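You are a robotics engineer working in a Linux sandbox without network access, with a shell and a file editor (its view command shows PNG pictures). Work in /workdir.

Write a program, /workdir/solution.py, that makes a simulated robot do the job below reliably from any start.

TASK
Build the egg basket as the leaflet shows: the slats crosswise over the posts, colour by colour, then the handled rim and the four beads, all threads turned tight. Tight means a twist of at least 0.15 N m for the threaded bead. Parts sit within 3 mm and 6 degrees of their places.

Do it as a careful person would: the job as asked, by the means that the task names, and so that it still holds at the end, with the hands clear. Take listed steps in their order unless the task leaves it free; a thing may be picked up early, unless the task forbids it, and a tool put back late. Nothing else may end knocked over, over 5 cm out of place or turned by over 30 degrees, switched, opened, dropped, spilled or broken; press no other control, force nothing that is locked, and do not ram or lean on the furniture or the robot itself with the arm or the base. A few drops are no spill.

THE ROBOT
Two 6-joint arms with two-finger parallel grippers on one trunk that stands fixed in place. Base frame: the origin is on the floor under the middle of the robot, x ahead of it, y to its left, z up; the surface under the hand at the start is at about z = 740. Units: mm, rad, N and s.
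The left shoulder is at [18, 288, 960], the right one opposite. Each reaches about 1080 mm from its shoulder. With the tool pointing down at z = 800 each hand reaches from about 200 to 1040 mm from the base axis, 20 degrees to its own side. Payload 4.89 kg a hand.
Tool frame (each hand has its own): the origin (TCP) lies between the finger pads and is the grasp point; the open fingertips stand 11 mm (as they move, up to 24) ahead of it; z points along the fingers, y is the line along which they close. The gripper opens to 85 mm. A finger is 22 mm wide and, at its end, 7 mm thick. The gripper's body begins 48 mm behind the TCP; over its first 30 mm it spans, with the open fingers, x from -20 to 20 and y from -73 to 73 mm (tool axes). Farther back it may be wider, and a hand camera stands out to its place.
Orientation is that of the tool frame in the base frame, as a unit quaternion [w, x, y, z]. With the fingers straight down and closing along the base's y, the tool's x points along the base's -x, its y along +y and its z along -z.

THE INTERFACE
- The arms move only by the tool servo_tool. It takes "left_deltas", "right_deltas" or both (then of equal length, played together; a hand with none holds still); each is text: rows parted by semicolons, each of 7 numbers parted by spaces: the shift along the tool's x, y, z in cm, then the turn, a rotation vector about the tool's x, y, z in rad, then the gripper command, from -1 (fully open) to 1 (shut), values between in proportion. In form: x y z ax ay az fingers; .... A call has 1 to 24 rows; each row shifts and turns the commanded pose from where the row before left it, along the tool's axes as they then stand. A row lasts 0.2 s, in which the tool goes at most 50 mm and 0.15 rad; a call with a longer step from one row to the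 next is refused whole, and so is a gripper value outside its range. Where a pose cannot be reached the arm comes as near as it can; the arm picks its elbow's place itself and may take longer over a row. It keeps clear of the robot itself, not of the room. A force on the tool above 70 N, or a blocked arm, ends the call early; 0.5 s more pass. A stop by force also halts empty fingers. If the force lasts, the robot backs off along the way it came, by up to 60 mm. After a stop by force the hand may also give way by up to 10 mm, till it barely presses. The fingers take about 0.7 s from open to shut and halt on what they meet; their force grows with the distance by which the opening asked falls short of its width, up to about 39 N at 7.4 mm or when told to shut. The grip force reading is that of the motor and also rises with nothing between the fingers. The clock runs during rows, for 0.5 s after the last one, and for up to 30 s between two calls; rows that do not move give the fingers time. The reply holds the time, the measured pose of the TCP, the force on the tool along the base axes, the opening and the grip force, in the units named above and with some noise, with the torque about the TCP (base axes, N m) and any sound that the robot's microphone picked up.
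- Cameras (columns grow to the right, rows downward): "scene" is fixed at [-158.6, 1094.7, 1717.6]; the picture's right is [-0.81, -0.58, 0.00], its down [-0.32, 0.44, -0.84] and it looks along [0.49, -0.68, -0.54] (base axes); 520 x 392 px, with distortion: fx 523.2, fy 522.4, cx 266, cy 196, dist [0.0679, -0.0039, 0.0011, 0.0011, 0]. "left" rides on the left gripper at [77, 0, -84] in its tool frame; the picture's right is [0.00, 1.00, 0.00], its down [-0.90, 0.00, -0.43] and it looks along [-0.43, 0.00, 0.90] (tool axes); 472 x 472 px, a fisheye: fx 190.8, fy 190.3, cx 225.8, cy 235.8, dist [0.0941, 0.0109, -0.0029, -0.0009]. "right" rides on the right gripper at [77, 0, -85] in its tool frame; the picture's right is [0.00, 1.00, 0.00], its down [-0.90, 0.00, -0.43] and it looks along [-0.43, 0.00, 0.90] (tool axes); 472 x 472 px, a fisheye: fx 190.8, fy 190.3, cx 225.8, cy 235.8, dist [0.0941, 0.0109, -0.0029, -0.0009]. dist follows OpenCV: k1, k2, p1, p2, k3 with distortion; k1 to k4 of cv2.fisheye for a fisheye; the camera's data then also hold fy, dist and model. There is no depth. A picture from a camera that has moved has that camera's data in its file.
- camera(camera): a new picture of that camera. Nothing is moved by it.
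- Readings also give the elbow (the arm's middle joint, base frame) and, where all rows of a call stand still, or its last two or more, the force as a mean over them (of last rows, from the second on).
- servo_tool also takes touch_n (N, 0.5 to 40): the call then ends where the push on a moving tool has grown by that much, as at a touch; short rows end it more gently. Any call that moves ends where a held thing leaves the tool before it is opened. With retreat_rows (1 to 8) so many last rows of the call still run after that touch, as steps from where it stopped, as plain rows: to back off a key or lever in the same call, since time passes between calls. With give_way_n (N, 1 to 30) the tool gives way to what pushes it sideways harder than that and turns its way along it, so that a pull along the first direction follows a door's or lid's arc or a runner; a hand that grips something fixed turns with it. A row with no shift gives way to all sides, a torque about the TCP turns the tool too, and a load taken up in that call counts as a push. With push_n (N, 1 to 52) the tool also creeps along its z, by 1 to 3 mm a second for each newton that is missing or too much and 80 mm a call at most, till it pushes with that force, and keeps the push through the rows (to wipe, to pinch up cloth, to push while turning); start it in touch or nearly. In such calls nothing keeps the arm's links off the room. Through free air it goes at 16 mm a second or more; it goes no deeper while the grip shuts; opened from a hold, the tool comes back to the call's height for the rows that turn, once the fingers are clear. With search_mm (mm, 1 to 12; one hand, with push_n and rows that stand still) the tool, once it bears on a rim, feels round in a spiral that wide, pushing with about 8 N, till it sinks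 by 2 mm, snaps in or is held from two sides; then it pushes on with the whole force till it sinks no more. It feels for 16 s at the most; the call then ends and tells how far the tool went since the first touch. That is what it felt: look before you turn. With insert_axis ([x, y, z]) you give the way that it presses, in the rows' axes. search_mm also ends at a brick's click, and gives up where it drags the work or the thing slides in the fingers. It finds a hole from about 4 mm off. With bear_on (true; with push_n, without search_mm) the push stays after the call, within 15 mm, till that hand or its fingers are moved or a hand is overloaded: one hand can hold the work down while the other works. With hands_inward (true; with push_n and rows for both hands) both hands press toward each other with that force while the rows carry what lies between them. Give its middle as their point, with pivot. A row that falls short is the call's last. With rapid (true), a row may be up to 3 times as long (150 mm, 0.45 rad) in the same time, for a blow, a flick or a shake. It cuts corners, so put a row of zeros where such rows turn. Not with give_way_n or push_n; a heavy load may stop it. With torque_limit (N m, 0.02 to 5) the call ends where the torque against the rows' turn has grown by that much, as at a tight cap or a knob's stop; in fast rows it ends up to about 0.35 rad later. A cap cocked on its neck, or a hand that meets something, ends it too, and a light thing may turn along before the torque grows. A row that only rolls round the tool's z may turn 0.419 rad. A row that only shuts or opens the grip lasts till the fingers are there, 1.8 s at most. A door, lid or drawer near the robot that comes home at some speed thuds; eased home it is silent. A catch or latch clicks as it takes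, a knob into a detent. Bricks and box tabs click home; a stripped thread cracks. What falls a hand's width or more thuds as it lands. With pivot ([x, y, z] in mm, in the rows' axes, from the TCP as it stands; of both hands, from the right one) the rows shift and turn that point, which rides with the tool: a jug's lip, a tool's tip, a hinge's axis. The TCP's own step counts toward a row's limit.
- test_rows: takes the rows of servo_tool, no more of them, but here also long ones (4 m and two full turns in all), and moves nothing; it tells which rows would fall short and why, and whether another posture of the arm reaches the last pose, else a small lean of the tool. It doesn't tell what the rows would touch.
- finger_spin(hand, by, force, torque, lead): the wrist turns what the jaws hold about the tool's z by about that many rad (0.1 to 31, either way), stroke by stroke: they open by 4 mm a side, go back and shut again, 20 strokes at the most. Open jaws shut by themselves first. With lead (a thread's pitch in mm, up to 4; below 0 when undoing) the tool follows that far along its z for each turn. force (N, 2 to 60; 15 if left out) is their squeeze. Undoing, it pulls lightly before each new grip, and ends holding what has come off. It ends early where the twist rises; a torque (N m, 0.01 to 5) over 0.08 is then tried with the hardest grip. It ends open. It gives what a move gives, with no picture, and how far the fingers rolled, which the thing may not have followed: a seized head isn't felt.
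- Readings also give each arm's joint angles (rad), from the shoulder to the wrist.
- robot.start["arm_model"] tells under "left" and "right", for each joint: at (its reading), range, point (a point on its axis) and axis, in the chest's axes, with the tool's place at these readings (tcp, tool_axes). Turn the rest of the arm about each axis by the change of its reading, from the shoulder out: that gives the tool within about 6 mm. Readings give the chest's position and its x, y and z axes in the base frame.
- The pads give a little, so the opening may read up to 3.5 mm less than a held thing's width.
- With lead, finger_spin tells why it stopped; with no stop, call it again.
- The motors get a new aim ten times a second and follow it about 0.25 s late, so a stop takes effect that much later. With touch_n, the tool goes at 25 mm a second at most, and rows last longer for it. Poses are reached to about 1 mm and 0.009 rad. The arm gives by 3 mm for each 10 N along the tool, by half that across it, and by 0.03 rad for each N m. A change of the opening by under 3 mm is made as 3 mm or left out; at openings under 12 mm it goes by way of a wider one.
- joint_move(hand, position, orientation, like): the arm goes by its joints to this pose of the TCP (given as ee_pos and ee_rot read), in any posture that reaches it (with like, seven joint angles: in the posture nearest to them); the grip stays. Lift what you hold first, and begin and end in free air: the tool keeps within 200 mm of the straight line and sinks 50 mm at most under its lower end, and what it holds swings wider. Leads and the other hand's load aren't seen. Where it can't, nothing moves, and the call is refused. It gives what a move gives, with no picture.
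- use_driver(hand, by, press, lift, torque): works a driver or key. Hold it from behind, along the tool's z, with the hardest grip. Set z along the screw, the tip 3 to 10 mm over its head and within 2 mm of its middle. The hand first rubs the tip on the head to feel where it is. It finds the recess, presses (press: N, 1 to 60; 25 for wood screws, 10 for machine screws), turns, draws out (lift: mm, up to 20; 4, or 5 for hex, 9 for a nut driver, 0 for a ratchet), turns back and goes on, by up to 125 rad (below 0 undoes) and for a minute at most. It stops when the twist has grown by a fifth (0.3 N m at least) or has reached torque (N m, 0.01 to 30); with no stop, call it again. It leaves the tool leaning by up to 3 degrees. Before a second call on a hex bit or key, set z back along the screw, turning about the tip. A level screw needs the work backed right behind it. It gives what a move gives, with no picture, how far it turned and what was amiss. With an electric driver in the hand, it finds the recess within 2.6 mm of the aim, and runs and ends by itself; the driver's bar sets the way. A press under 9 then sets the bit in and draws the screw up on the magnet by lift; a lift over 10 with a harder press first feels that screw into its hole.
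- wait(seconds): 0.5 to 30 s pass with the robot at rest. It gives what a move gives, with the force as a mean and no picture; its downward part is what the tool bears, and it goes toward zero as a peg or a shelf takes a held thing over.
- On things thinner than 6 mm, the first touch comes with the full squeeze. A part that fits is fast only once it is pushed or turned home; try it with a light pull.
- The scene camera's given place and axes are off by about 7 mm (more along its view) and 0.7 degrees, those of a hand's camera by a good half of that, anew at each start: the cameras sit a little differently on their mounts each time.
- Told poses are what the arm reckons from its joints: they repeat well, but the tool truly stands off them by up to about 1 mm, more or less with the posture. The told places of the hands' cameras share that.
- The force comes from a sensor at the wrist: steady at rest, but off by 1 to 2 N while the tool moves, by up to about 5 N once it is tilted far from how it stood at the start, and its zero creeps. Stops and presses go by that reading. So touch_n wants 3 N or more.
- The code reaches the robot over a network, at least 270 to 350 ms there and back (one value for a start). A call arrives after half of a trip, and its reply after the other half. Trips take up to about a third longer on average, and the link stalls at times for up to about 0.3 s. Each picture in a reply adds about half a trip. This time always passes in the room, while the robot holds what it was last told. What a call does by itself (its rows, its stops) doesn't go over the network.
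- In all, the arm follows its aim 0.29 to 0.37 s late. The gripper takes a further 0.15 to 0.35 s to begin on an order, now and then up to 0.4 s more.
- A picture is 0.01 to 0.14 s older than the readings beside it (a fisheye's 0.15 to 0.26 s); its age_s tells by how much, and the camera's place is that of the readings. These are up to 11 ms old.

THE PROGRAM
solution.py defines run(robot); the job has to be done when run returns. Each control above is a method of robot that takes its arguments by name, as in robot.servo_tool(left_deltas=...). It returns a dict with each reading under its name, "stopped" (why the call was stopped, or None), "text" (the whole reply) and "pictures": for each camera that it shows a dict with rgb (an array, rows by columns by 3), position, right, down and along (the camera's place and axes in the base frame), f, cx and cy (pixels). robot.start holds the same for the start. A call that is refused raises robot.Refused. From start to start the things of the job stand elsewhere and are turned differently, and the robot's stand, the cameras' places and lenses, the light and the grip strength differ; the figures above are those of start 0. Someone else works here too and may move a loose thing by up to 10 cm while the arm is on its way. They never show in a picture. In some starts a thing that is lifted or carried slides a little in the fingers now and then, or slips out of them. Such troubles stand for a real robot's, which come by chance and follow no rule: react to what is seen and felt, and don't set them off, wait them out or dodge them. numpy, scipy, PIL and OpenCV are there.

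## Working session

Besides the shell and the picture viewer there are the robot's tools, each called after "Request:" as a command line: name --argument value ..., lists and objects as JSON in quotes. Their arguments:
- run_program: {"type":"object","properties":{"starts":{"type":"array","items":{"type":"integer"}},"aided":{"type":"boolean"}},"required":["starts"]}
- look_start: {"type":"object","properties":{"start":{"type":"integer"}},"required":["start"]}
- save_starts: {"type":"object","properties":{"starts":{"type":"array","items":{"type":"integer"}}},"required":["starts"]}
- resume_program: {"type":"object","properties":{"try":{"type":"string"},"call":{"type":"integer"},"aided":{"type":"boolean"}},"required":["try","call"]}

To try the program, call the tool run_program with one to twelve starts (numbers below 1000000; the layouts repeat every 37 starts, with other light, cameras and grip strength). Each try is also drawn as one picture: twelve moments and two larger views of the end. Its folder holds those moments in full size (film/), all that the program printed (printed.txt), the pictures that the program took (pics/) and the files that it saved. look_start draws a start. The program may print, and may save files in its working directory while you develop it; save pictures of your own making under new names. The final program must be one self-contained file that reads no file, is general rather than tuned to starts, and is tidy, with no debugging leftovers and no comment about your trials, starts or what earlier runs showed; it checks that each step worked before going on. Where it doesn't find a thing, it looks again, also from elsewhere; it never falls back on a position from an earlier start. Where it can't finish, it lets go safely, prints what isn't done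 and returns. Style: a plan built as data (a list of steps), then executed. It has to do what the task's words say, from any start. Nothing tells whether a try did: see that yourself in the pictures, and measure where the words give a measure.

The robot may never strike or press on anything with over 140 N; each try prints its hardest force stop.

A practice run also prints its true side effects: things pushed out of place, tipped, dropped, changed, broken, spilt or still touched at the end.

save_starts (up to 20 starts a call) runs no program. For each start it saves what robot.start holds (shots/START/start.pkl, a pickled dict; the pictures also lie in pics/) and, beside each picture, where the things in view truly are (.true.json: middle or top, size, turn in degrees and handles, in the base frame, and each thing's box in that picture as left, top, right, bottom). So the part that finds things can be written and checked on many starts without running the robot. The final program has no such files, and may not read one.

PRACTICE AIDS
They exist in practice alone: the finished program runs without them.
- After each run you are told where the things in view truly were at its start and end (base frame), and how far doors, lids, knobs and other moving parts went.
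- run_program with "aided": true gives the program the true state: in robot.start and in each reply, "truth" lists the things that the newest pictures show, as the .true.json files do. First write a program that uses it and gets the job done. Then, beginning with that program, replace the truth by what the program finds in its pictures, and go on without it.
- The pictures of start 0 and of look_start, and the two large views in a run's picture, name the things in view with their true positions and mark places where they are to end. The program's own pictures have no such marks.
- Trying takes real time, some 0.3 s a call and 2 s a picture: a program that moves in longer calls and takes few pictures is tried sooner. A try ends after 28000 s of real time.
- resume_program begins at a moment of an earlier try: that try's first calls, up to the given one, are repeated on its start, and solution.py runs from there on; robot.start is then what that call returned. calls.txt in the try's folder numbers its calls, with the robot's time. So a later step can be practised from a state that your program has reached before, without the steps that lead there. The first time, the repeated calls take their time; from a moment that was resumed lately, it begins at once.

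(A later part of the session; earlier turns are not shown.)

```bash
cd /workdir && cat src/a_geometry.py src/b_fitting.py
```

```text
"""Builds the egg basket: three layers of slats, the handled rim and four threaded beads.

Parts are found by colour in the hand cameras' pictures and placed exactly by fitting their
known outlines to the pictures' edges. Lengths are in mm, angles in rad, poses are 4 x 4 matrices.
"""
from collections import defaultdict
from dataclasses import dataclass
from functools import cache
from itertools import product

import cv2
import numpy as np
from scipy.ndimage import gaussian_filter1d, maximum_filter1d
from scipy.spatial.transform import Rotation

PI = np.pi

# The kit. Every part has its origin in the middle of its underside.
POST = 52.0            # posts and holes lie this far from the middle
BOARD_TOP = 9.0
SHOULDER_TOP = 52.0    # where a wooden post ends and its threaded stud begins
STUD_TOP = 63.0
SLAT_WIDTH = 18.0
SLAT_HEIGHT = 12.0
RIM_HEIGHT = 98.0
BEAD_HEIGHT = 24.0
BEAD_SEAT = 53.0       # the top of the rim's plate in the finished basket
HOLE_RADIUS = 4.75
CORNERS = [(sx * POST, sy * POST) for sx, sy in product((1, -1), repeat=2)]


class Trouble(Exception):
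    """A step did not work out."""


# ---------------------------------------------------------------- poses

def frame(position=(0, 0, 0), turn=(0, 0, 0)):
    pose = np.eye(4)
    pose[:3, :3] = Rotation.from_rotvec(turn).as_matrix()
    pose[:3, 3] = position
    return pose


def flat(x, y, z, yaw=0.0):
    return frame((x, y, z), (0, 0, yaw))


def twist(six):
    return frame(six[:3], six[3:])


def inverse(pose):
    return np.linalg.inv(pose)


def carry(pose, points):
    return np.asarray(points, float) @ pose[:3, :3].T + pose[:3, 3]


def turn_of(pose):
    return Rotation.from_matrix(pose[:3, :3]).as_rotvec()


def yaw_of(pose):
    return np.arctan2(-pose[0, 1], pose[1, 1])


def lean_of(pose):
    """The angle between the pose's z axis and the upward direction."""
    return np.arccos(np.clip(pose[2, 2], -1, 1))


def raised(pose, by):
    return frame((0, 0, by)) @ pose


def backed(tool, by):
    return tool @ frame((0, 0, -by))


def rolled(tool, angle):
    return tool @ frame(turn=(0, 0, angle))


def wrap(angle, period=2 * PI):
    return (angle + period / 2) % period - period / 2


def length(vectors):
    return np.linalg.norm(vectors, axis=-1)


def unit(vectors):
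    return vectors / (length(vectors)[..., None] + 1e-12)


def apart(one, other):
    """The level distance between two poses."""
    return length(one[:2, 3] - other[:2, 3])


DOWN = frame(turn=(0, PI, 0))
UP = np.array([0.0, 0.0, 1.0])


def pointing_down(x, y, z, yaw=0.0, lean=0.0):
    """A tool pose with the fingers down, or leaning away from the camera's side."""
    return flat(x, y, z, yaw) @ frame(turn=(0, -lean, 0)) @ DOWN


# ---------------------------------------------------------------- shapes

@dataclass
class Block:
    """A box that stands for some solid piece; a piece hides no edge of its own group."""
    pose: np.ndarray
    half: np.ndarray
    group: int = 0

    def distance(self, points):
        beyond = np.abs(carry(inverse(self.pose), points)) - self.half
        return length(np.maximum(beyond, 0)) + np.minimum(beyond.max(-1), 0)

    def hides(self, points, eye, margin):
        back = inverse(self.pose)
        start = carry(back, points)
        way = carry(back, eye) - start + 1e-9
        one, other = (-self.half - margin - start) / way, (self.half + margin - start) / way
        enter, leave = np.minimum(one, other).max(1), np.maximum(one, other).min(1)
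        return (enter < leave) & (leave > 0) & (enter < 1)

    def points(self, spacing=6.0):
        axes = [np.linspace(-h, h, int(np.ceil(2 * h / spacing)) + 1) for h in self.half]
        return carry(self.pose, np.stack(np.meshgrid(*axes), -1).reshape(-1, 3))


def box(low, high, group=0):
    low, high = np.array(low, float), np.array(high, float)
    return Block(frame((low + high) / 2), np.abs(high - low) / 2, group)


def edge(points, tangents, weight=1.0, group=0):
    """Edge samples as rows of point, tangent, weight and group."""
    rows = np.empty((len(points), 8))
    rows[:, :3], rows[:, 3:6], rows[:, 6], rows[:, 7] = points, tangents, weight, group
    return rows


def along(start, end, spacing):
    start, end = np.array(start, float), np.array(end, float)
    count = max(2, round(length(end - start) / spacing))
    return start + np.linspace(0, 1, count)[:, None] * (end - start), unit(end - start)


def wall_edges(start, end, height, eye, spacing=5.0):
    """The upper and, if the wall is in view, the lower edge of a wall that faces to the right."""
    foot, tangent = along((*start, 0), (*end, 0), spacing)
    top = foot + height * UP
    outward = np.cross(tangent, UP)
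    if (eye - top[0]) @ outward <= 0:
        return [edge(top, tangent)]
    width = length(np.cross(unit(top - eye), unit(foot - eye)) @ tangent[:, None])
    weight = np.where((width > 0.002) & (width < 0.016), 0.3, 0.8)
    return [edge(top, tangent, weight), edge(foot, tangent, weight)]


def ring_edge(x, y, z, radius, weight=1.0, count=12):
    angle = np.arange(count) * 2 * PI / count
    spoke = np.stack([np.cos(angle), np.sin(angle), 0 * angle], 1)
    return edge((x, y, z) + radius * spoke, np.cross(UP, spoke), weight)


def rod_edges(x, y, radius, low, high, eye, group, weight=1.0):
    side = radius * unit(np.cross(UP, eye - (x, y, 0)))
    return [edge(*along((x, y, low) + s * side, (x, y, high) + s * side, 3.0), weight, group)
            for s in (1, -1)]


def quarter_turns(points):
    return [carry(flat(0, 0, 0, k * PI / 2), points) for k in range(4)]


def board_outline(eye, rounding=2.0):
    edges = []
    inner = 66 - rounding
    for start, end in quarter_turns([(inner, -60, 0), (inner, 60, 0)]):
        core, tangent = along(start, end, 4.0)
        outward = np.cross(tangent, UP)
        side_seen = (eye - start) @ outward > rounding
        core[:, 2] = rounding if side_seen else BOARD_TOP - rounding
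        normal = unit(np.cross(tangent, eye - core))
        edges.append(edge(core + rounding * normal, tangent, 0.6 if side_seen else 1.0))
    for group, (x, y) in enumerate(CORNERS, 1):
        edges += rod_edges(x, y, 4.0, BOARD_TOP + 5, SHOULDER_TOP - 2, eye, group)
        edges += rod_edges(x, y, 3.0, SHOULDER_TOP + 3, STUD_TOP - 2, eye, group, 0.7)
    return edges


def bar_outline(eye, half_width=SLAT_HEIGHT / 2, height=SLAT_WIDTH):
    edges = []
    for s in (1, -1):
        edges += wall_edges((63 * s, half_width * s), (-63 * s, half_width * s), height, eye)
        edges += wall_edges((66 * s, (3 - half_width) * s), (66 * s, (half_width - 3) * s), height, eye, 3.0)
    return edges


def slat_outline(eye):
    holes = [ring_edge(x, 0, SLAT_HEIGHT, HOLE_RADIUS) for x in (POST, -POST)]
    return bar_outline(eye, SLAT_WIDTH / 2, SLAT_HEIGHT) + holes


def rim_outline(eye):
    edges = [ring_edge(x, y, 8, HOLE_RADIUS) for x, y in CORNERS]
    for s in (1, -1):
        for start, end in [((63, 63), (-63, 63)), ((-38, 41), (38, 41)), ((41, 38), (41, -38)),
                           ((63, -38), (63, 38)), ((66, 44), (66, 60)), ((66, -60), (66, -44))]:
            edges += wall_edges(s * np.array(start), s * np.array(end), 8, eye, 6.0)
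        angle = np.linspace(0, PI, 25)
        spoke = np.stack([np.cos(angle), 0 * angle, np.sin(angle)], 1)
        arch = (0, 8 * s, 44) + 54 * spoke
        seen = ((eye - arch) * spoke).sum(1) > 5
        edges.append(edge(arch[seen], np.cross((0, 1, 0), spoke[seen]), 0.7, 1))
    return edges


BEAD_PROFILE = np.array([(8.5, -12.0), (11.6, -8.3), (12.8, -4.0),  # radius, height from the middle
                         (12.7, 5.0), (11.7, 8.0), (9.3, 10.5), (7.0, 12.0)])


def bead_outline(eye, count=32):
    middle = np.array([0, 0, BEAD_HEIGHT / 2])
    sight = unit(eye - middle)
    across = unit(np.cross(sight, (0.6, 0.8, 0.0) if abs(sight[2]) > 0.99 else UP))
    angle = (np.arange(count)[:, None] + 0.5) * 2 * PI / count
    spoke = np.cos(angle) * across + np.sin(angle) * np.cross(sight, across)
    slant = 14.0 / length(eye - middle)
    normal = np.sqrt(1 - slant ** 2) * spoke + slant * sight
    farthest = (np.stack([length(normal[:, :2]), normal[:, 2]], 1) @ BEAD_PROFILE.T).argmax(1)
    radius, height = BEAD_PROFILE[farthest].T
    edges = [edge(middle + np.column_stack([radius[:, None] * unit(normal[:, :2]), height]), np.cross(sight, spoke))]
    if abs(sight[2]) > 0.3:
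        radius, height = BEAD_PROFILE[-1 if sight[2] > 0 else 0]
        face = ring_edge(0, 0, middle[2] + height, radius, count=16)
        edges.append(face[face[:, :2] @ sight[:2] > -1.0])
    return edges


def arch_blocks():
    legs = [box((50 * s, -8, 8), (54 * s, 8, 44), 1) for s in (1, -1)]
    bow = [Block(frame((0, 0, 44), (0, -a, 0)) @ frame((52, 0, 0)), np.array([2.0, 8.0, 8.5]), 1)
           for a in (np.arange(10) + 0.5) * PI / 10]
    return legs + bow


class Shape:
    def __init__(self, name, outline, blocks):
        self.name, self.outline, self.blocks = name, outline, blocks
        self.points = np.vstack([block.points() for block in blocks])
        self.half = self.points[:, :2].max(0)
        self.middle = self.points[:, 2].max() / 2 * UP

    def tipped(self, middle, yaw=0.0, pitch=0.0, roll=0.0):
        """The pose with the shape's middle at this point, turned about x, then y, then the upright."""
        return flat(*middle, yaw) @ frame(turn=(0, pitch, 0)) @ frame(turn=(roll, 0, 0)) @ frame(-self.middle)

    def gap(self, pose, points):
        """How far level points lie outside the rectangle round the shape at this pose."""
        beyond = np.abs((points - pose[:2, 3]) @ flat(0, 0, 0, yaw_of(pose))[:2, :2]) - self.half
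        return length(np.maximum(beyond, 0)) + np.minimum(beyond.max(-1), 0)


BOARD = Shape("board", board_outline,
              [box((-66, -66, 0), (66, 66, BOARD_TOP))]
              + [box((x - 3.5, y - 3.5, BOARD_TOP), (x + 3.5, y + 3.5, STUD_TOP), group)
                 for group, (x, y) in enumerate(CORNERS, 1)])
SLAT = Shape("slat", slat_outline, [box((-66, -9, 0), (66, 9, SLAT_HEIGHT))])
SLAT_ON_EDGE = Shape("slat", bar_outline, [box((-66, -6, 0), (66, 6, SLAT_WIDTH))])
RIM = Shape("rim", rim_outline,
            [box((-66, 41 * s, 0), (66, 63 * s, 8)) for s in (1, -1)]
            + [box((41 * s, -41, 0), (63 * s, 41, 8)) for s in (1, -1)] + arch_blocks())
BEAD = Shape("bead", bead_outline,
             [Block(flat(0, 0, 12, a), np.array([12.0, 5.0, 12.0])) for a in np.arange(4) * PI / 4])


def fingertip(opening):
    """How far the fingertips stand ahead of the TCP; they swing on 57.5 mm links."""
    return np.sqrt(57.5 ** 2 - (opening / 2 - 5.5) ** 2) - 33.0


def finger_blocks(opening):
    """The fingers, their links and the palm, in the tool frame."""
    gap, tip = opening / 2, fingertip(opening)
    blocks = [box((-20, -45, -54), (20, 45, -70)), box((-38, -45, -62), (38, 45, -150))]
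    for s in (1, -1):
        blocks += [box((-11, s * gap, tip), (11, s * (gap + 8), tip - 20)),
                   box((-11, s * gap, tip - 20), (11, s * (gap + 14), tip - 38)),
                   box((-14, s * gap, tip - 38), (14, s * (gap + 22), tip - 46)),
                   box((-20, s * (gap - 2), tip - 46), (20, s * (gap + 20), -62))]
        wrist = np.array([0, s * (gap + 26), tip - 51])
        knuckle = np.array([0, s * (58 + opening / 20), -65 - opening / 4])
        way = wrist - knuckle
        blocks.append(Block(frame((wrist + knuckle) / 2, (-np.arctan2(way[1], way[2]), 0, 0)),
                            np.array([14.0, 7.0, length(way) / 2 + 6])))
    return blocks


CAMERA_BLOCK = box((30, -24, -66), (100, 24, -125))
WRIST_BLOCK = box((-60, -60, -170), (60, 60, -320))


@dataclass(eq=False)
class Part:
    """A part's pose is given in the tool frame of its holder, in the frame of its base,
    or else in the robot's base frame."""
    shape: Shape
    colour: str
    pose: np.ndarray
    holder: object = None
    base: object = None

    def place(self, tool=None):
        if self.holder is not None:
            return (self.holder.pose if tool is None else tool) @ self.pose
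        return self.pose if self.base is None else self.base.pose @ self.pose

    def points(self):
        return carry(self.place(), self.shape.points)

    def middle(self):
        return carry(self.place(), self.shape.middle)

    def __str__(self):
        return f"{self.colour} {self.shape.name}"


# ---------------------------------------------------------------- pictures and outline fitting

class View:
    """One picture of a hand's fisheye camera."""

    def __init__(self, picture, hand):
        self.hand = hand
        self.lens = picture
        self.light = ((np.asarray(picture["rgb"]) / 255.0) ** 2.2).astype(np.float32)
        self.told = camera_pose(picture)
        self.tool = self.told @ inverse(hand.mount)
        self.fingers = finger_blocks(hand.opening)

    @property
    def camera(self):
        return self.told @ twist(self.hand.mount_error)

    def project(self, points):
        camera = self.camera
        x, y, z = np.moveaxis((points - camera[:3, 3]) @ camera[:3, :3], -1, 0)
        off_axis = np.hypot(x, y) + 1e-9
        angle = np.arctan2(off_axis, z)
        bent = np.polyval([*self.lens["dist"][3::-1], 1], np.minimum(angle, 1.5) ** 2)
        scale = angle * bent / off_axis
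        return np.stack([self.lens["f"] * scale * x + self.lens["cx"],
                         self.lens["fy"] * scale * y + self.lens["cy"]], -1)

    def sample(self, pixels):
        pixels = pixels.astype(np.float32)
        return cv2.remap(self.light, pixels[..., 0], pixels[..., 1], cv2.INTER_CUBIC)

    def in_field(self, pixels):
        size = np.array(self.light.shape[1::-1])
        from_axis = length(pixels - (self.lens["cx"], self.lens["cy"]))
        return (from_axis < 0.47 * size.min()) & ((pixels > 4) & (pixels < size - 5)).all(-1)

    def past_fingers(self, points, margin=2.0):
        back = inverse(self.tool)
        points, eye = carry(back, points), carry(back, self.camera[:3, 3])
        return ~np.any([block.hides(points, eye, margin) for block in self.fingers], axis=0)

    def shows(self, part):
        return part.holder is None or part.holder is self.hand


def camera_pose(picture):
    pose = frame(picture["position"])
    axes = np.array([picture["right"], picture["down"], picture["along"]], float).T
    pose[:3, :3] = Rotation.from_matrix(axes).as_matrix()
    return pose


def visible_outline(view, part, parts):
    """The samples of the part's outline that nothing hides in this view, in the part's frame."""
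    place, eye = part.place(view.tool), view.camera[:3, 3]
    samples = np.vstack(part.shape.outline(carry(inverse(place), eye)))
    points = carry(place, samples[:, :3])
    seen = view.in_field(view.project(points)) & view.past_fingers(points)
    for other in {part, *parts}:
        if view.shows(other) and seen.any():
            back = inverse(other.place(view.tool))
            own_points, own_eye = carry(back, points), carry(back, eye)
            built = other is not part and (other.base is not None or other is part.base)
            margin = -0.3 if built else 1.0
            for block in other.shape.blocks:
                hidden = block.hides(own_points, own_eye, margin)
                seen &= ~hidden | ((other is part) & (samples[:, 7] == block.group))
    return samples[seen]


def find_edges(view, pixels, normals, reach):
    """For each pixel, the offset along its normal to the best edge nearby, and its contrast."""
    steps = np.arange(-reach - 1.5, reach + 1.51, 0.25)
    line = pixels[:, None] + steps[None, :, None] * normals[:, None]
    sideways = (normals[:, ::-1] * (-1, 1))[:, None]
    profile = sum(view.sample(line + k * sideways) for k in (-0.8, 0, 0.8)) / 3
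    slope = 4 * gaussian_filter1d(profile, 2.0, axis=1, order=1)
    slope = length(slope / np.sqrt(np.abs(profile.mean(1, keepdims=True)) + 0.01))
    peak = np.zeros(slope.shape, bool)
    peak[:, 5:-5] = (slope[:, 5:-5] >= slope[:, 4:-6]) & (slope[:, 5:-5] > slope[:, 6:-4])
    best = np.clip((slope * peak * np.exp(-0.5 * (steps / reach) ** 2)).argmax(1), 1, len(steps) - 2)
    before, at, after = (slope[np.arange(len(best)), best + k] for k in (-1, 0, 1))
    offset = steps[best] + 0.125 * np.clip((before - after) / (before - 2 * at + after - 1e-9), -1, 1)
    return offset, at * peak.any(1)


class Match:
    """A part's outline samples in one view, paired with the edges found there."""
    FAINT, CLEAR = 0.025, 0.08

    def __init__(self, view, part, parts, reach):
        self.view, self.part = view, part
        samples = visible_outline(view, part, parts)
        self.points, self.count = samples[:, :3], len(samples)
        if self.count:
            self.expected = pixels = self.pixels(self.points)
            tangents = unit(self.pixels(self.points + 0.1 * samples[:, 3:6]) - pixels)
            self.normals = tangents[:, ::-1] * (1, -1)
            offset, contrast = find_edges(view, pixels, self.normals, reach)
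            self.edges = pixels + offset[:, None] * self.normals
            self.worth = samples[:, 6]
            self.clarity = (contrast > self.FAINT) * np.minimum(contrast / self.CLEAR, 1)

    def pixels(self, points):
        return self.view.project(carry(self.part.place(self.view.tool), points))

    def misses(self):
        return ((self.pixels(self.points) - self.edges) * self.normals).sum(1)


def match_all(views, group, parts, reach):
    """Matches for a group of parts; a sample counts for little where a neighbouring edge could be taken for its own."""
    matches = []
    for view in views:
        own = [m for m in (Match(view, part, parts, reach) for part in group if view.shows(part)) if m.count]
        for m in own:
            way = np.vstack([other.expected for other in own]) - m.expected[:, None]
            parallel = np.abs(m.normals @ np.vstack([other.normals for other in own]).T) > 0.97
            across = np.abs((way * m.normals[:, None]).sum(-1))
            beside = parallel & (across > 0.8) & (across < reach + 1.5) & (length(way) < reach + 6)
            m.worth = m.worth * np.where(beside.any(1), 0.3, 1.0)
        matches += own
    return matches


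def agreement(views, part, parts, tolerance=0.8):
    """The share of the visible outline of a part, and of all seated on it, that lies on an edge."""
    matches = match_all(views, [part] + [other for other in parts if other.base is part], parts, 1.5)
    hits = sum(m.worth ** 2 @ (np.sqrt(m.clarity) * (np.abs(m.misses()) < tolerance)) for m in matches)
    return hits / max(sum(m.worth @ m.worth for m in matches), 10)


def fit(views, slack, parts, reaches=(4.0, 2.5, 1.5, 1.2), hand=None):
    """Moves the parts in `slack` until their outlines lie on the edges in the views.

    `slack` gives the likely error of each part's three shifts and three turns: about the TCP
    for a held part, else about its middle. Parts seated on a base move with it.
    With `hand`, the mounting error of that hand's camera is fitted as well.
    """
    free = list(slack)
    first = [part.pose for part in free]
    pivots = [frame(carry(part.pose, part.shape.middle) * (part.holder is None)) for part in free]
    spread = np.concatenate([slack[part] for part in free] + [MOUNT_SLACK] * (hand is not None))
    first_error = None if hand is None else hand.mount_error
    riders = [part for part in parts if part.base in slack and part not in slack]

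    def assume(values):
        for k, (part, pose, pivot) in enumerate(zip(free, first, pivots)):
            part.pose = pivot @ twist(values[6 * k:6 * k + 6]) @ inverse(pivot) @ pose
        if hand is not None:
            hand.mount_error = first_error + values[-6:]

    values, live = np.zeros(len(spread)), np.flatnonzero(spread)
    for reach in reaches:
        matches = match_all(views, free + riders, parts, reach)
        if not matches:
            return
        trust = np.concatenate([m.worth * m.clarity * (0.8 if m.part in riders else 1.0) for m in matches])

        def misses(at):
            assume(at)
            return np.concatenate([m.misses() for m in matches])

        now = misses(values)
        slopes = np.stack([(misses(values + 1e-3 * spread * (np.arange(len(spread)) == k)) - now) * 1e3
                           for k in live], 1)
        start = values[live] / spread[live]
        step, scale = np.zeros(len(live)), 0.25 * reach
        for _ in range(8):
            weight = trust ** 2 / (scale ** 2 + (now + slopes @ step) ** 2)
            normal = slopes.T @ (weight[:, None] * slopes) + np.eye(len(live))
            step = -np.linalg.solve(normal, slopes.T @ (weight * now) + start)
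        values[live] += step * spread[live]
        assume(values)


def hole_direction(view, middle):
    """The direction from a bead's middle to its black hole, if this view shows the hole."""
    spokes = unit(np.stack(np.meshgrid(*3 * [np.arange(-5.5, 6)]), -1).reshape(-1, 3))
    points = middle + BEAD_HEIGHT / 2 * spokes
    seen = (spokes @ unit(view.camera[:3, 3] - middle) > 0.35) & view.past_fingers(points)
    if not seen.any():
        return None
    blue = view.sample(view.project(points[seen])[None])[0, :, 2]
    black = blue < 0.05 * np.median(blue)
    return unit(spokes[seen][black].mean(0)) if black.sum() > 2 else None


MOUNT_SLACK = np.array([4.0, 4.0, 4.0, 0.008, 0.008, 0.008])
ON_TABLE = np.array([5.0, 5.0, 0.3, 0.0, 0.0, 0.08])
ASTRAY = np.array([5.0, 5.0, 5.0, 0.1, 0.1, 0.08])
```

```bash
cd /workdir && cat src/c_finding.py
```

```text
# ---------------------------------------------------------------- finding parts by colour

CELL = 3.0
GRID = np.stack(np.meshgrid(np.arange(210, 1200, CELL), np.arange(-600, 600, CELL), indexing="ij"), -1)
HUES = {"green": (85, 165), "yellow": (39, 72), "pink": (295, 356), "blue": (195, 245), "wood": (18, 56)}


def disc(diameter):
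    return cv2.getStructuringElement(cv2.MORPH_ELLIPSE, (int(diameter / CELL) | 1,) * 2)


def cell_of(points):
    cells = np.round((points[..., :2] - GRID[0, 0]) / CELL).astype(int)
    return tuple(np.moveaxis(np.clip(cells, 0, np.array(GRID.shape[:2]) - 1), -1, 0))


def level_points(points, height):
    return np.concatenate([points, np.full((*points.shape[:-1], 1), height)], -1)


def stencils(shape, pose):
    """Averaging kernels for the inside of a footprint and for a band round it."""
    steps = np.arange(-38, 39) * CELL
    cells = level_points(np.stack(np.meshgrid(steps, steps, indexing="ij"), -1), pose[2, 3] + 4.0)
    distance = np.min([b.distance(carry(inverse(pose), cells)) for b in shape.blocks if b.group == 0], axis=0)
    masks = distance < 0, (distance > 7) & (distance < 16)
    return [(mask / mask.sum()).astype(np.float32) for mask in masks]


class Survey:
    """Plans of the table, merged from several views, that tell each spot's colour."""

    def __init__(self, views, table):
        self.views, self.table = views, table
        self.plans, self.greys = {}, {}
        self.plan()

    def plan(self, height=6.0):
        """For each colour, the share of the views that show it at each cell of this level."""
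        if height not in self.plans:
            cells = level_points(GRID, self.table + height)
            sums, total = dict.fromkeys([*HUES, "white", "table"], 0.0), 1e-9
            for view in self.views:
                pixels = view.project(cells)
                seen = view.in_field(pixels) & view.past_fingers(cells.reshape(-1, 3), 4.0).reshape(GRID.shape[:2])
                weight = seen * (300 / length(cells - view.camera[:3, 3])) ** 4
                total = total + weight
                light = view.sample(pixels)
                if view not in self.greys:
                    self.greys[view] = np.median(light[(weight > 0.25 * weight.max()) & (GRID[..., 0] > 440)], axis=0)
                for colour, mask in colour_masks(light / self.greys[view], disc(48)).items():
                    sums[colour] = sums[colour] + weight * mask
            self.plans[height] = {colour: (sums[colour] / total).astype(np.float32) for colour in sums}
        return self.plans[height]

    def candidates(self, pieces, period, count, least=0.35):
        """The likeliest poses of a group of pieces, each a shape, a colour and a pose in the group."""
        best, best_yaw = np.zeros(GRID.shape[:2]), np.zeros(GRID.shape[:2])
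        for yaw in np.arange(-period / 2, period / 2 + 1e-3, np.radians(5)):
            score = 0.0
            for shape, colour, pose in pieces:
                inside, band = stencils(shape, flat(0, 0, 0, yaw) @ pose)
                score = score + cv2.filter2D(self.plan(pose[2, 3] + 6.0)[colour], -1, inside - band) / len(pieces)
            if len(pieces) == 1:
                score = score * (0.25 + 0.75 * cv2.filter2D(self.plan()["table"], -1, band))
            best_yaw[score > best] = yaw
            best = np.maximum(best, score)
        poses = []
        while len(poses) < count and best.max() > least:
            cell = np.unravel_index(best.argmax(), best.shape)
            poses.append(flat(*GRID[cell], self.table, best_yaw[cell]))
            best[pieces[0][0].gap(poses[-1], GRID) < 10] = 0
        return poses

    def support(self, colour, parts, foreign):
        """A function that rates points: 1 where all views show this colour and nothing known has it, 0 on bare table."""
        ratings = {}
        for view in self.views:
            known = np.ones(view.light.shape[:2], np.uint8)
            pixels = view.project(level_points(GRID[foreign < -12], self.table))
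            known[tuple(np.int32(pixels[view.in_field(pixels)]).T[::-1])] = 0
            known = cv2.erode(known, np.ones((5, 5)))
            for part in parts:
                for block in part.shape.blocks if part.colour == colour else ():
                    corners = carry(part.place(), Block(block.pose, block.half + 2).points(20.0))
                    cv2.fillConvexPoly(known, cv2.convexHull(np.int32(view.project(corners))), 1)
            masks = colour_masks(view.light / self.greys[view], disc(130))
            rating = np.where(known, 0.3, 0.4 + 0.6 * masks[colour] - 0.4 * masks["table"])
            ratings[view] = cv2.GaussianBlur(rating.astype(np.float32), (0, 0), 1.0)

        def rate(points):
            total, weights = 0.2, 0.5
            for view, rating in ratings.items():
                pixels = view.project(points).astype(np.float32)
                weight = view.in_field(pixels) * (300 / length(points - view.camera[:3, 3])) ** 2
                total, weights = total + weight * cv2.remap(rating, pixels, None, cv2.INTER_LINEAR), weights + weight
            return total / weights * (points[..., 2] > self.table - 1) * (foreign[cell_of(points)] < 20)
        return rate

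    def stray_pose(self, shape, colour, parts, foreign):
        """The pose, however tilted or raised, at which the shape best covers what is left of its colour."""
        rate, random = self.support(colour, parts, foreign), np.random.default_rng(0)
        spots = random.uniform((300, -540, self.table), (1050, 540, self.table + 110), (800, 800, 3))
        spots = spots.reshape(-1, 3)[np.argsort(-rate(spots).ravel())[:400]]
        points = shape.points[(shape.points[:, 2] == 8) | (shape is not RIM)]  # shaded white looks like the table
        centre = points.mean(0)
        points = 0.97 * (random.choice(points, 120) - centre)
        turns = Rotation.from_euler("zyx", random.normal(0, (PI, 0.3, 0.3), (16000, 3)))
        centres = random.choice(spots, len(turns)) - turns.apply(random.choice(points, len(turns)))
        for spread in 0.85 ** np.arange(16):
            axes = turns.as_matrix().transpose(0, 2, 1)
            score = rate(centres[:, None] + points @ axes).mean(1) * (axes[:, 2, 2] > 0.5)
            best = np.argsort(-score)[:100].repeat(20)
            shift, turn = random.normal(0, spread, (2, len(best), 3)) * (np.arange(len(best)) % 20 > 0)[:, None]
            centres = centres[best] + 6 * shift
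            turns = Rotation.from_rotvec(0.12 * turn) * turns[best]
        return frame(centres[0], turns[0].as_rotvec() * (shape is not BEAD)) @ frame(-centre)

    def foreign(self, parts):
        """How deep each cell lies in anything that is neither bare table nor a part; below 0 outside."""
        covered = cv2.medianBlur((self.plan()["table"] < 0.55).astype(np.uint8), 3)
        for part in parts:
            covered[part.shape.gap(part.place(), GRID) < (35 if part.base or part.pose[2, 3] > self.table + 3 else 14)] = 0
        covered = cv2.morphologyEx(cv2.morphologyEx(covered, cv2.MORPH_CLOSE, disc(26)), cv2.MORPH_OPEN, disc(44))
        inward, outward = (cv2.distanceTransform(mask, cv2.DIST_L2, 5) for mask in (covered, 1 - covered))
        return CELL * (inward - outward)

    def grain_is_crosswise(self, board):
        """Whether the wood's stripes run along the y axis of this pose."""
        steps = np.arange(-42.0, 42.1, 1.0)
        patch = carry(board, level_points(np.stack(np.meshgrid(steps, steps, indexing="ij"), -1), BOARD_TOP))
        stripes = np.zeros(2)
        for view in self.views:
            pixels = view.project(patch)
            if view.in_field(pixels).all() and view.past_fingers(patch.reshape(-1, 3)).all():
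                shade = np.log(np.abs(view.sample(pixels)[..., 2]) + 0.01)
                for axis in (0, 1):
                    profile = np.median(shade, axis)
                    stripes[axis] += np.abs(profile - gaussian_filter1d(profile, 6.0)).mean()
        return stripes[1] > stripes[0]


def colour_masks(light, patch):
    """Sorts light, given as a share of the table's grey, by colour; white things are narrower than the patch."""
    ratio = np.maximum(light, 1e-3) ** (1 / 2.2)
    hue, saturation, value = np.moveaxis(cv2.cvtColor(ratio.astype(np.float32), cv2.COLOR_RGB2HSV), -1, 0)
    masks = {colour: (hue > low) & (hue < high) & (saturation > 0.15) & (value > 0.35)
             for colour, (low, high) in HUES.items()}
    smooth = cv2.blur(value, (2, 2))
    ground = cv2.morphologyEx(smooth, cv2.MORPH_OPEN, patch)
    masks["white"] = (saturation < 0.15) & (smooth > 1.12 * ground) & (value > 1.05)
    masks["table"] = (saturation < 0.12) & (value > 0.55) & (value < 1.2) & ~masks["white"]
    return masks
```

```bash
cd /workdir && cat src/d_hand.py src/e_grasps.py
```

```text
# ---------------------------------------------------------------- the arms

OPEN = 85.0


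def reading_pose(reply, name):
    w, x, y, z = reply[name + "_ee_rot"]
    return frame(reply[name + "_ee_pos"], Rotation.from_quat((x, y, z, w)).as_rotvec())


class Hand:
    """One arm with its gripper and camera. `aim` follows the pose that the rows have commanded."""

    def __init__(self, robot, name):
        self.robot, self.name = robot, name
        self.side = 1 if name == "left" else -1
        self.note(robot.start)
        self.aim = self.pose
        self.asked = self.opening
        self.mount = inverse(self.pose) @ camera_pose(robot.start["pictures"][name])
        self.mount_error = np.zeros(6)
        model = robot.start["arm_model"][name]
        joints, normal = np.array(model["point"]), np.array(model["axis"][1])
        self.shoulder = joints[0] + robot.start["chest position"]
        self.plane_offset = (joints[5] - joints[0]) @ normal
        self.arm_length = sum(length(np.cross(joints[b] - joints[a], normal)) for a, b in ((1, 3), (3, 4)))
        tool_z = np.array(model["tool_axes"][2])
        self.hand_length = (model["tcp"] - joints[5]) @ tool_z
        self.wrist_length = length(np.cross(model["tcp"] - joints[5], tool_z))

    def note(self, reply):
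        self.pose = reading_pose(reply, self.name)
        self.opening = reply[self.name + "_grip_width"]
        self.force = np.array(reply[self.name + "_wrist_force"], float)
        self.torque = np.array(reply[self.name + "_torque"], float)

    def heading(self, tool):
        """The direction of the arm's plane when the tool is at this pose."""
        x, y, _ = carry(tool, (0, 0, -self.hand_length)) - self.shoulder
        return np.arctan2(y, x) - np.arcsin(np.clip(self.plane_offset / np.hypot(x, y), -1, 1))

    def roll(self, tool):
        """How far the last joint stands from the middle of its range at this pose."""
        return wrap(yaw_of(tool) - self.heading(tool))

    def spare_reach(self, tool):
        heading = self.heading(tool)
        normal = np.array([-np.sin(heading), np.cos(heading), 0])
        wrist = carry(tool, (0, 0, -self.hand_length))
        wrist = wrist - self.wrist_length * unit(np.cross(tool[:3, 2], normal))
        return self.arm_length - length(np.cross(wrist - self.shoulder, normal))

    def within_reach(self, tool):
        """The pose, drawn toward the shoulder if the arm is too short for it."""
        inward = unit((self.shoulder - tool[:3, 3]) * (1, 1, 0))
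        return frame(1.1 * max(0.0, 8.0 - self.spare_reach(tool)) * inward) @ tool

    def path(self, start, end, pace):
        """Poses from start to end, a row apart, that turn the last joint within its range."""
        swing = self.heading(end) + self.roll(end) - self.heading(start) - self.roll(start)
        rest = turn_of(inverse(start) @ flat(0, 0, 0, -swing) @ end)
        way = end[:3, 3] - start[:3, 3]
        count = max(1, int(np.ceil(max(length(way) / pace, (abs(swing) + length(rest)) / 0.145))))
        poses = []
        for share in np.arange(1, count + 1) / count:
            pose = flat(0, 0, 0, share * swing) @ start @ frame(turn=share * rest)
            pose[:3, 3] = start[:3, 3] + share * way
            poses.append(self.within_reach(pose))
        return poses

    def rows(self, steps):
        rows, before = [], self.aim
        for after, opening in steps:
            step = inverse(before) @ after
            numbers = [*step[:3, 3] / 10, *turn_of(step), 1 - 2 * min(opening, OPEN) / OPEN]
            rows.append(" ".join(f"{number:.5f}" for number in numbers))
            before = after
        return ";".join(rows)

    def mismatch(self, pose):
        step = inverse(pose) @ self.pose
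        return length(step[:3, 3]) + 60 * length(turn_of(step))

    def trust_reading(self):
        """Draws the aim to within the arm's usual error of where the tool really stands."""
        shift = self.pose[:3, 3] - self.aim[:3, 3]
        turn = turn_of(self.pose @ inverse(self.aim))
        aim = frame(turn=turn - np.clip(turn, -0.006, 0.006)) @ self.aim
        aim[:3, 3] = self.aim[:3, 3] + shift - np.clip(shift, -0.6, 0.6)
        self.aim = aim

    def move(self, *targets, opening=None, pace=40.0, rest=2, **options):
        """Moves through the targets; returns why it stopped short, or None."""
        poses = []
        for start, end in zip((self.aim, *targets), targets):
            poses += self.path(start, end, pace)
        poses += poses[-1:] * rest
        opening = self.asked if opening is None else opening
        stop = play({self: [(pose, opening) for pose in poses]}, **options)
        if not stop and self.mismatch(poses[-1]) > 8:
            return "the pose was not reached"
        return stop

    def go(self, *targets, **options):
        """A move that must get through. The force reading jumps at times, so a touch has to be felt twice."""
        stop = self.move(*targets, **options)
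        if stop and "as much as was asked" in stop:
            stop = self.move(targets[-1], **options)
        if stop:
            raise Trouble(f"the {self.name} arm did not get through: {stop}")

    def grip(self, opening):
        play({self: [(self.aim, opening)]})

    def look(self):
        return View(self.robot.camera(camera=self.name)["pictures"][self.name], self)


def play(moves, **options):
    """Plays each hand's steps (a pose and an opening a row) together; returns why they stopped, or None."""
    lead = next(iter(moves))
    for first in range(0, len(moves[lead]), 24):
        chunks = {hand: steps[first:first + 24] for hand, steps in moves.items()}
        reply = lead.robot.servo_tool(**{hand.name + "_deltas": hand.rows(chunk) for hand, chunk in chunks.items()},
                                      **options)
        for hand, chunk in chunks.items():
            hand.note(reply)
            passed = [hand.aim] + [pose for pose, _ in chunk]
            hand.aim = min(passed, key=hand.mismatch) if reply["stopped"] else passed[-1]
            hand.asked = chunk[-1][1]
        if reply["stopped"]:
            break
    for hand in moves:
        hand.trust_reading()
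    return reply["stopped"]


# ---------------------------------------------------------------- choosing grasps and places

MOUNT, MOVE, DRAG = "mount", "move", "drag"


@dataclass
class Grasp:
    tool: np.ndarray    # in the part's frame
    width: float
    cost: float
    uses: tuple = (MOVE,)

    @property
    def opening(self):
        return 0.0 if DRAG in self.uses else self.width + 18.0


def grasp_at(point, yaw, lean, width, deepest, cost=0.0, mounts=True):
    """Fingers round this point, their tips up to `deepest` past it but clear of the table."""
    depth = min(deepest, (point[2] - 2.0 - 11 * abs(np.sin(lean))) / np.cos(lean))
    tool = pointing_down(*point, yaw, lean) @ frame((0, 0, depth - fingertip(width)))
    return Grasp(tool, width, cost + 3 * abs(lean), (MOVE, MOUNT) if mounts and lean == 0 else (MOVE,))


def turning_grasp(lean):
    """Taken at one of TURNING_LEANS and set down at the other, a bead makes a quarter turn."""
    return Grasp(pointing_down(*BEAD.middle, 0, lean) @ frame((0, 0, 3.0 - fingertip(26))), 26, 3.0)


def drags(height):
    """The shut fingertips, just over a slat's top."""
    return [Grasp(pointing_down(x, 0, height + 3 + fingertip(0.0), yaw), 0.0, abs(x) / 10, (DRAG,))
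            for x in (0, 25, -25) for yaw in (0, PI / 2)]


TURNING_LEANS = (0.6, -0.95)
LEANS = (0.0, 0.2, 0.4, 0.6)
GRASPS = {
    SLAT: [grasp_at((x, 0, 6), 0, lean, 18, 3.7, abs(x) / 20) for x in (0, 22, -22) for lean in LEANS[:3]]
    + [grasp_at((x, 0, 6), 0, lean, 18, 0.0, 3.0, False) for x in (0, 22, -22, 50, -50) for lean in LEANS[::2]]
    + drags(SLAT_HEIGHT),
    SLAT_ON_EDGE: [grasp_at((x, 0, 9), 0, lean, 12, -2.5, abs(x) / 20)
                   for x in (0, 22, -22, 50, -50) for lean in LEANS[:3]] + drags(SLAT_WIDTH),
    BEAD: [grasp_at((0, 0, 12), 0, lean, 26, 5.0) for lean in LEANS]
    + [grasp_at((-5, 0, 12), 0, lean, 26, 2.0, 2.5, False) for lean in LEANS]
    + [turning_grasp(lean + over) for lean in TURNING_LEANS for over in (0, PI)],
    RIM: [grasp_at((0, 0, 96), 0, lean, 16, 12.0) for lean in LEANS[:3]]
    + [grasp_at((POST, y, 4), yaw, lean, 22, 2.5, 1.0, False)
       for y, yaw in ((-19, PI / 2), (19, -PI / 2)) for lean in LEANS[1:]],
    BOARD: [grasp_at((POST, y, 40), np.arctan2(y, POST) + side + skew, lean, 8, 22.0, 2 * abs(skew))
            for y in (POST, -POST) for side in (PI / 2, -PI / 2) for skew in (0, 0.45, -0.45) for lean in LEANS[:2]],
}


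UPRIGHT = [(0, 0)]
RIGHTING = {SLAT: [UPRIGHT], RIM: [UPRIGHT],  # pitches and rolls at which to set a stray part down, the best first
            SLAT_ON_EDGE: [[(0, 0.85), (0, -0.85)]], BEAD: [UPRIGHT, [(PI / 2, 0), (-PI / 2, 0)]]}


def alike_poses(shape, pose):
    """The poses that put a part in the same place."""
    count = 12 if shape is BEAD else 2
    return [pose @ flat(0, 0, 0, 2 * PI * k / count) for k in range(count)]


def resting_poses(shape, place, turns):
    """The poses in which a part, turned over in one of these ways, touches the table at this place."""
    tipped = [shape.tipped((0, 0, 0), 0.0, *turn) for turn in turns]
    return [pose @ raised(tip, -carry(tip, shape.points)[:, 2].min()) for pose in alike_poses(shape, place) for tip in tipped]


@cache
def gripper_blocks(opening):
    return finger_blocks(opening) + [CAMERA_BLOCK, WRIST_BLOCK]


@cache
def gripper_points(opening):
    return np.vstack([block.points(30.0) for block in gripper_blocks(opening)])


def clearance(tool, opening, points):
    points = carry(inverse(tool), points)
    near = points[(np.abs(points - (20, 0, -145)) < (100, 100, 190)).all(1)]
    return min([15.0] + [block.distance(near).min() for block in gripper_blocks(opening) if len(near)])


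def strain(hand, tool):
    """How awkward a pose is for the arm; infinite if it cannot take it."""
    spare, roll = hand.spare_reach(tool), abs(hand.roll(tool))
    if spare < 10 or roll > 2.4 or hand.side * tool[1, 3] < -200 or tool[2, 2] > -0.5:
        return np.inf
    return 0.2 * roll ** 2 + 3 * abs(tool[2, 1]) + max(0.0, 1 - spare / 60) - hand.side * tool[1, 3] / 500


@dataclass
class Transfer:
    """A way to take a part from one pose to another."""
    hand: Hand
    part: Part
    grasp: Grasp
    start: np.ndarray
    goal: np.ndarray
    cost: float


class Table:
    """The table with what is known to be on it."""

    def __init__(self, height):
        self.height = height
        self.parts = []
        self.foreign = None
        self.variety = 0.0  # how far a choice may differ from the best, so that a failed one is not just repeated
        self.random = np.random.default_rng(0)

    def obstacles(self, without=None):
        return np.vstack([np.empty((0, 3))] + [part.points() for part in self.parts
                                               if part.holder is None and part is not without])

    def relief(self, points):
        """The height of the tallest thing near each of these points."""
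        tops, things = np.full(GRID.shape[:2], self.height + BEAD_HEIGHT), self.obstacles()
        np.maximum.at(tops, cell_of(things), things[:, 2])
        return cv2.dilate(tops, disc(50))[cell_of(points)]

    def is_astray(self, part):
        return part.shape is SLAT_ON_EDGE or lean_of(part.pose) > 0.07 or part.pose[2, 3] > self.height + 3.0

    def backdrop(self):
        """The face of what stands behind the parts, taken to lean back as the leaflet does."""
        cells, depth = GRID[::2, ::2], self.foreign[::2, ::2]
        face = (depth > 0) & (depth < 100) & (cells[..., 0] > 600)
        return np.column_stack([cells[face], self.height + 2.7 * depth[face]])

    def viewpoints(self, hands, point, distance, count):
        """Hands and tool poses that show the point from this far, from directions well apart."""
        things, options, chosen = np.vstack([self.obstacles(), self.backdrop()]), [], []
        for hand, yaw, lean in product(hands, np.arange(12) * PI / 6, (0.1, 0.4)):
            tool = backed(pointing_down(*point, yaw, lean), distance)
            cost = strain(hand, tool) + 2 * abs(lean - distance / 500)
            if np.isfinite(cost) and all(clearance(raised(tool, by), OPEN, things) > 10 for by in (0, 40, 80)):
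                options.append((cost, hand, tool))

        def cost_beside_chosen(option):
            return option[0] + sum(3 * max(0.0, 0.4 + option[2][:2, 0] @ tool[:2, 0]) + (hand is not option[1])
                                   for hand, tool in chosen)

        while options and len(chosen) < count:
            chosen.append(min(options, key=cost_beside_chosen)[1:])
        return chosen

    def crowding(self, tool, grasp, obstacles, backdrop):
        """How tight it is round the open gripper; infinite if it would touch."""
        if carry(tool, gripper_points(grasp.width))[:, 2].min() < self.height + 1.0:
            return np.inf
        room = min(clearance(backed(tool, by), grasp.opening, obstacles) for by in (0, 30, 60))
        if room < 2.5:
            return np.inf
        return max(0.0, 8 - room) / 2 + max(0.0, 12 - clearance(tool, grasp.opening, backdrop)) / 4

    def best_transfer(self, hands, part, goals, use):
        """The least awkward way to bring the part to one of the goals, or None."""
        others, backdrop = self.obstacles(part), self.backdrop()

        def best_of(hand, grasp, poses, crowded):
            best = (np.inf, None)
            for cost, pose in sorted(((strain(hand, pose @ grasp.tool), pose) for pose in poses), key=lambda c: c[0]):
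                if cost < best[0] and crowded:
                    obstacles = np.vstack([others, carry(pose, part.shape.points)])
                    cost += self.crowding(pose @ grasp.tool, grasp, obstacles, backdrop)
                best = min(best, (cost, pose), key=lambda c: c[0])
            return best

        transfers = []
        for hand, grasp in product(hands, GRASPS[part.shape]):
            if use in grasp.uses:
                taking, start = best_of(hand, grasp, alike_poses(part.shape, part.pose), True)
                if np.isfinite(taking):
                    leaving, goal = best_of(hand, grasp, goals, use != MOUNT)
                    if np.isfinite(leaving):
                        cost = grasp.cost + taking + leaving + self.variety * self.random.random()
                        transfers.append(Transfer(hand, part, grasp, start, goal, cost))
        return min(transfers, key=lambda transfer: transfer.cost, default=None)

    def way_out(self, part, distance=45.0):
        """The level shift along which the part gains most room."""
        others = self.obstacles(part)
        others = others[others[:, 2] > part.pose[2, 3] + 2, :2]

        def room(shift):
            poses = [frame(share * shift) @ part.pose for share in (0.2, 0.4, 0.7, 1.0)]
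            return sum(min(part.shape.gap(pose, others).min(), -self.foreign[cell_of(pose[:2, 3])] - 20) for pose in poses)

        return max((carry(flat(0, 0, 0, yaw_of(part.pose) + k * PI / 6), (distance, 0, 0)) for k in range(12)), key=room)

    def free_places(self, part, allowed, home, yaws, room):
        """Free poses for the part among the allowed cells, those with room and near home first."""
        allowed = allowed & (self.foreign < -part.shape.half.max() - 30)
        spots = GRID[::5, ::5][allowed[::5, ::5]]
        others = np.unique(np.round(self.obstacles(part)[:, :2] / 6) * 6, axis=0)
        places = []
        for spot, yaw in product(spots, yaws):
            pose = flat(*spot, self.height, yaw)
            gap = part.shape.gap(pose, others).min(initial=room)
            if gap > 10:
                places.append((8 * (room - gap) + length(spot - home) + 150 * abs(yaw - yaws[0]), pose))
        if not places:
            raise Trouble(f"there is no free place for the {part}")
        return [pose for _, pose in sorted(places, key=lambda place: place[0])]
```

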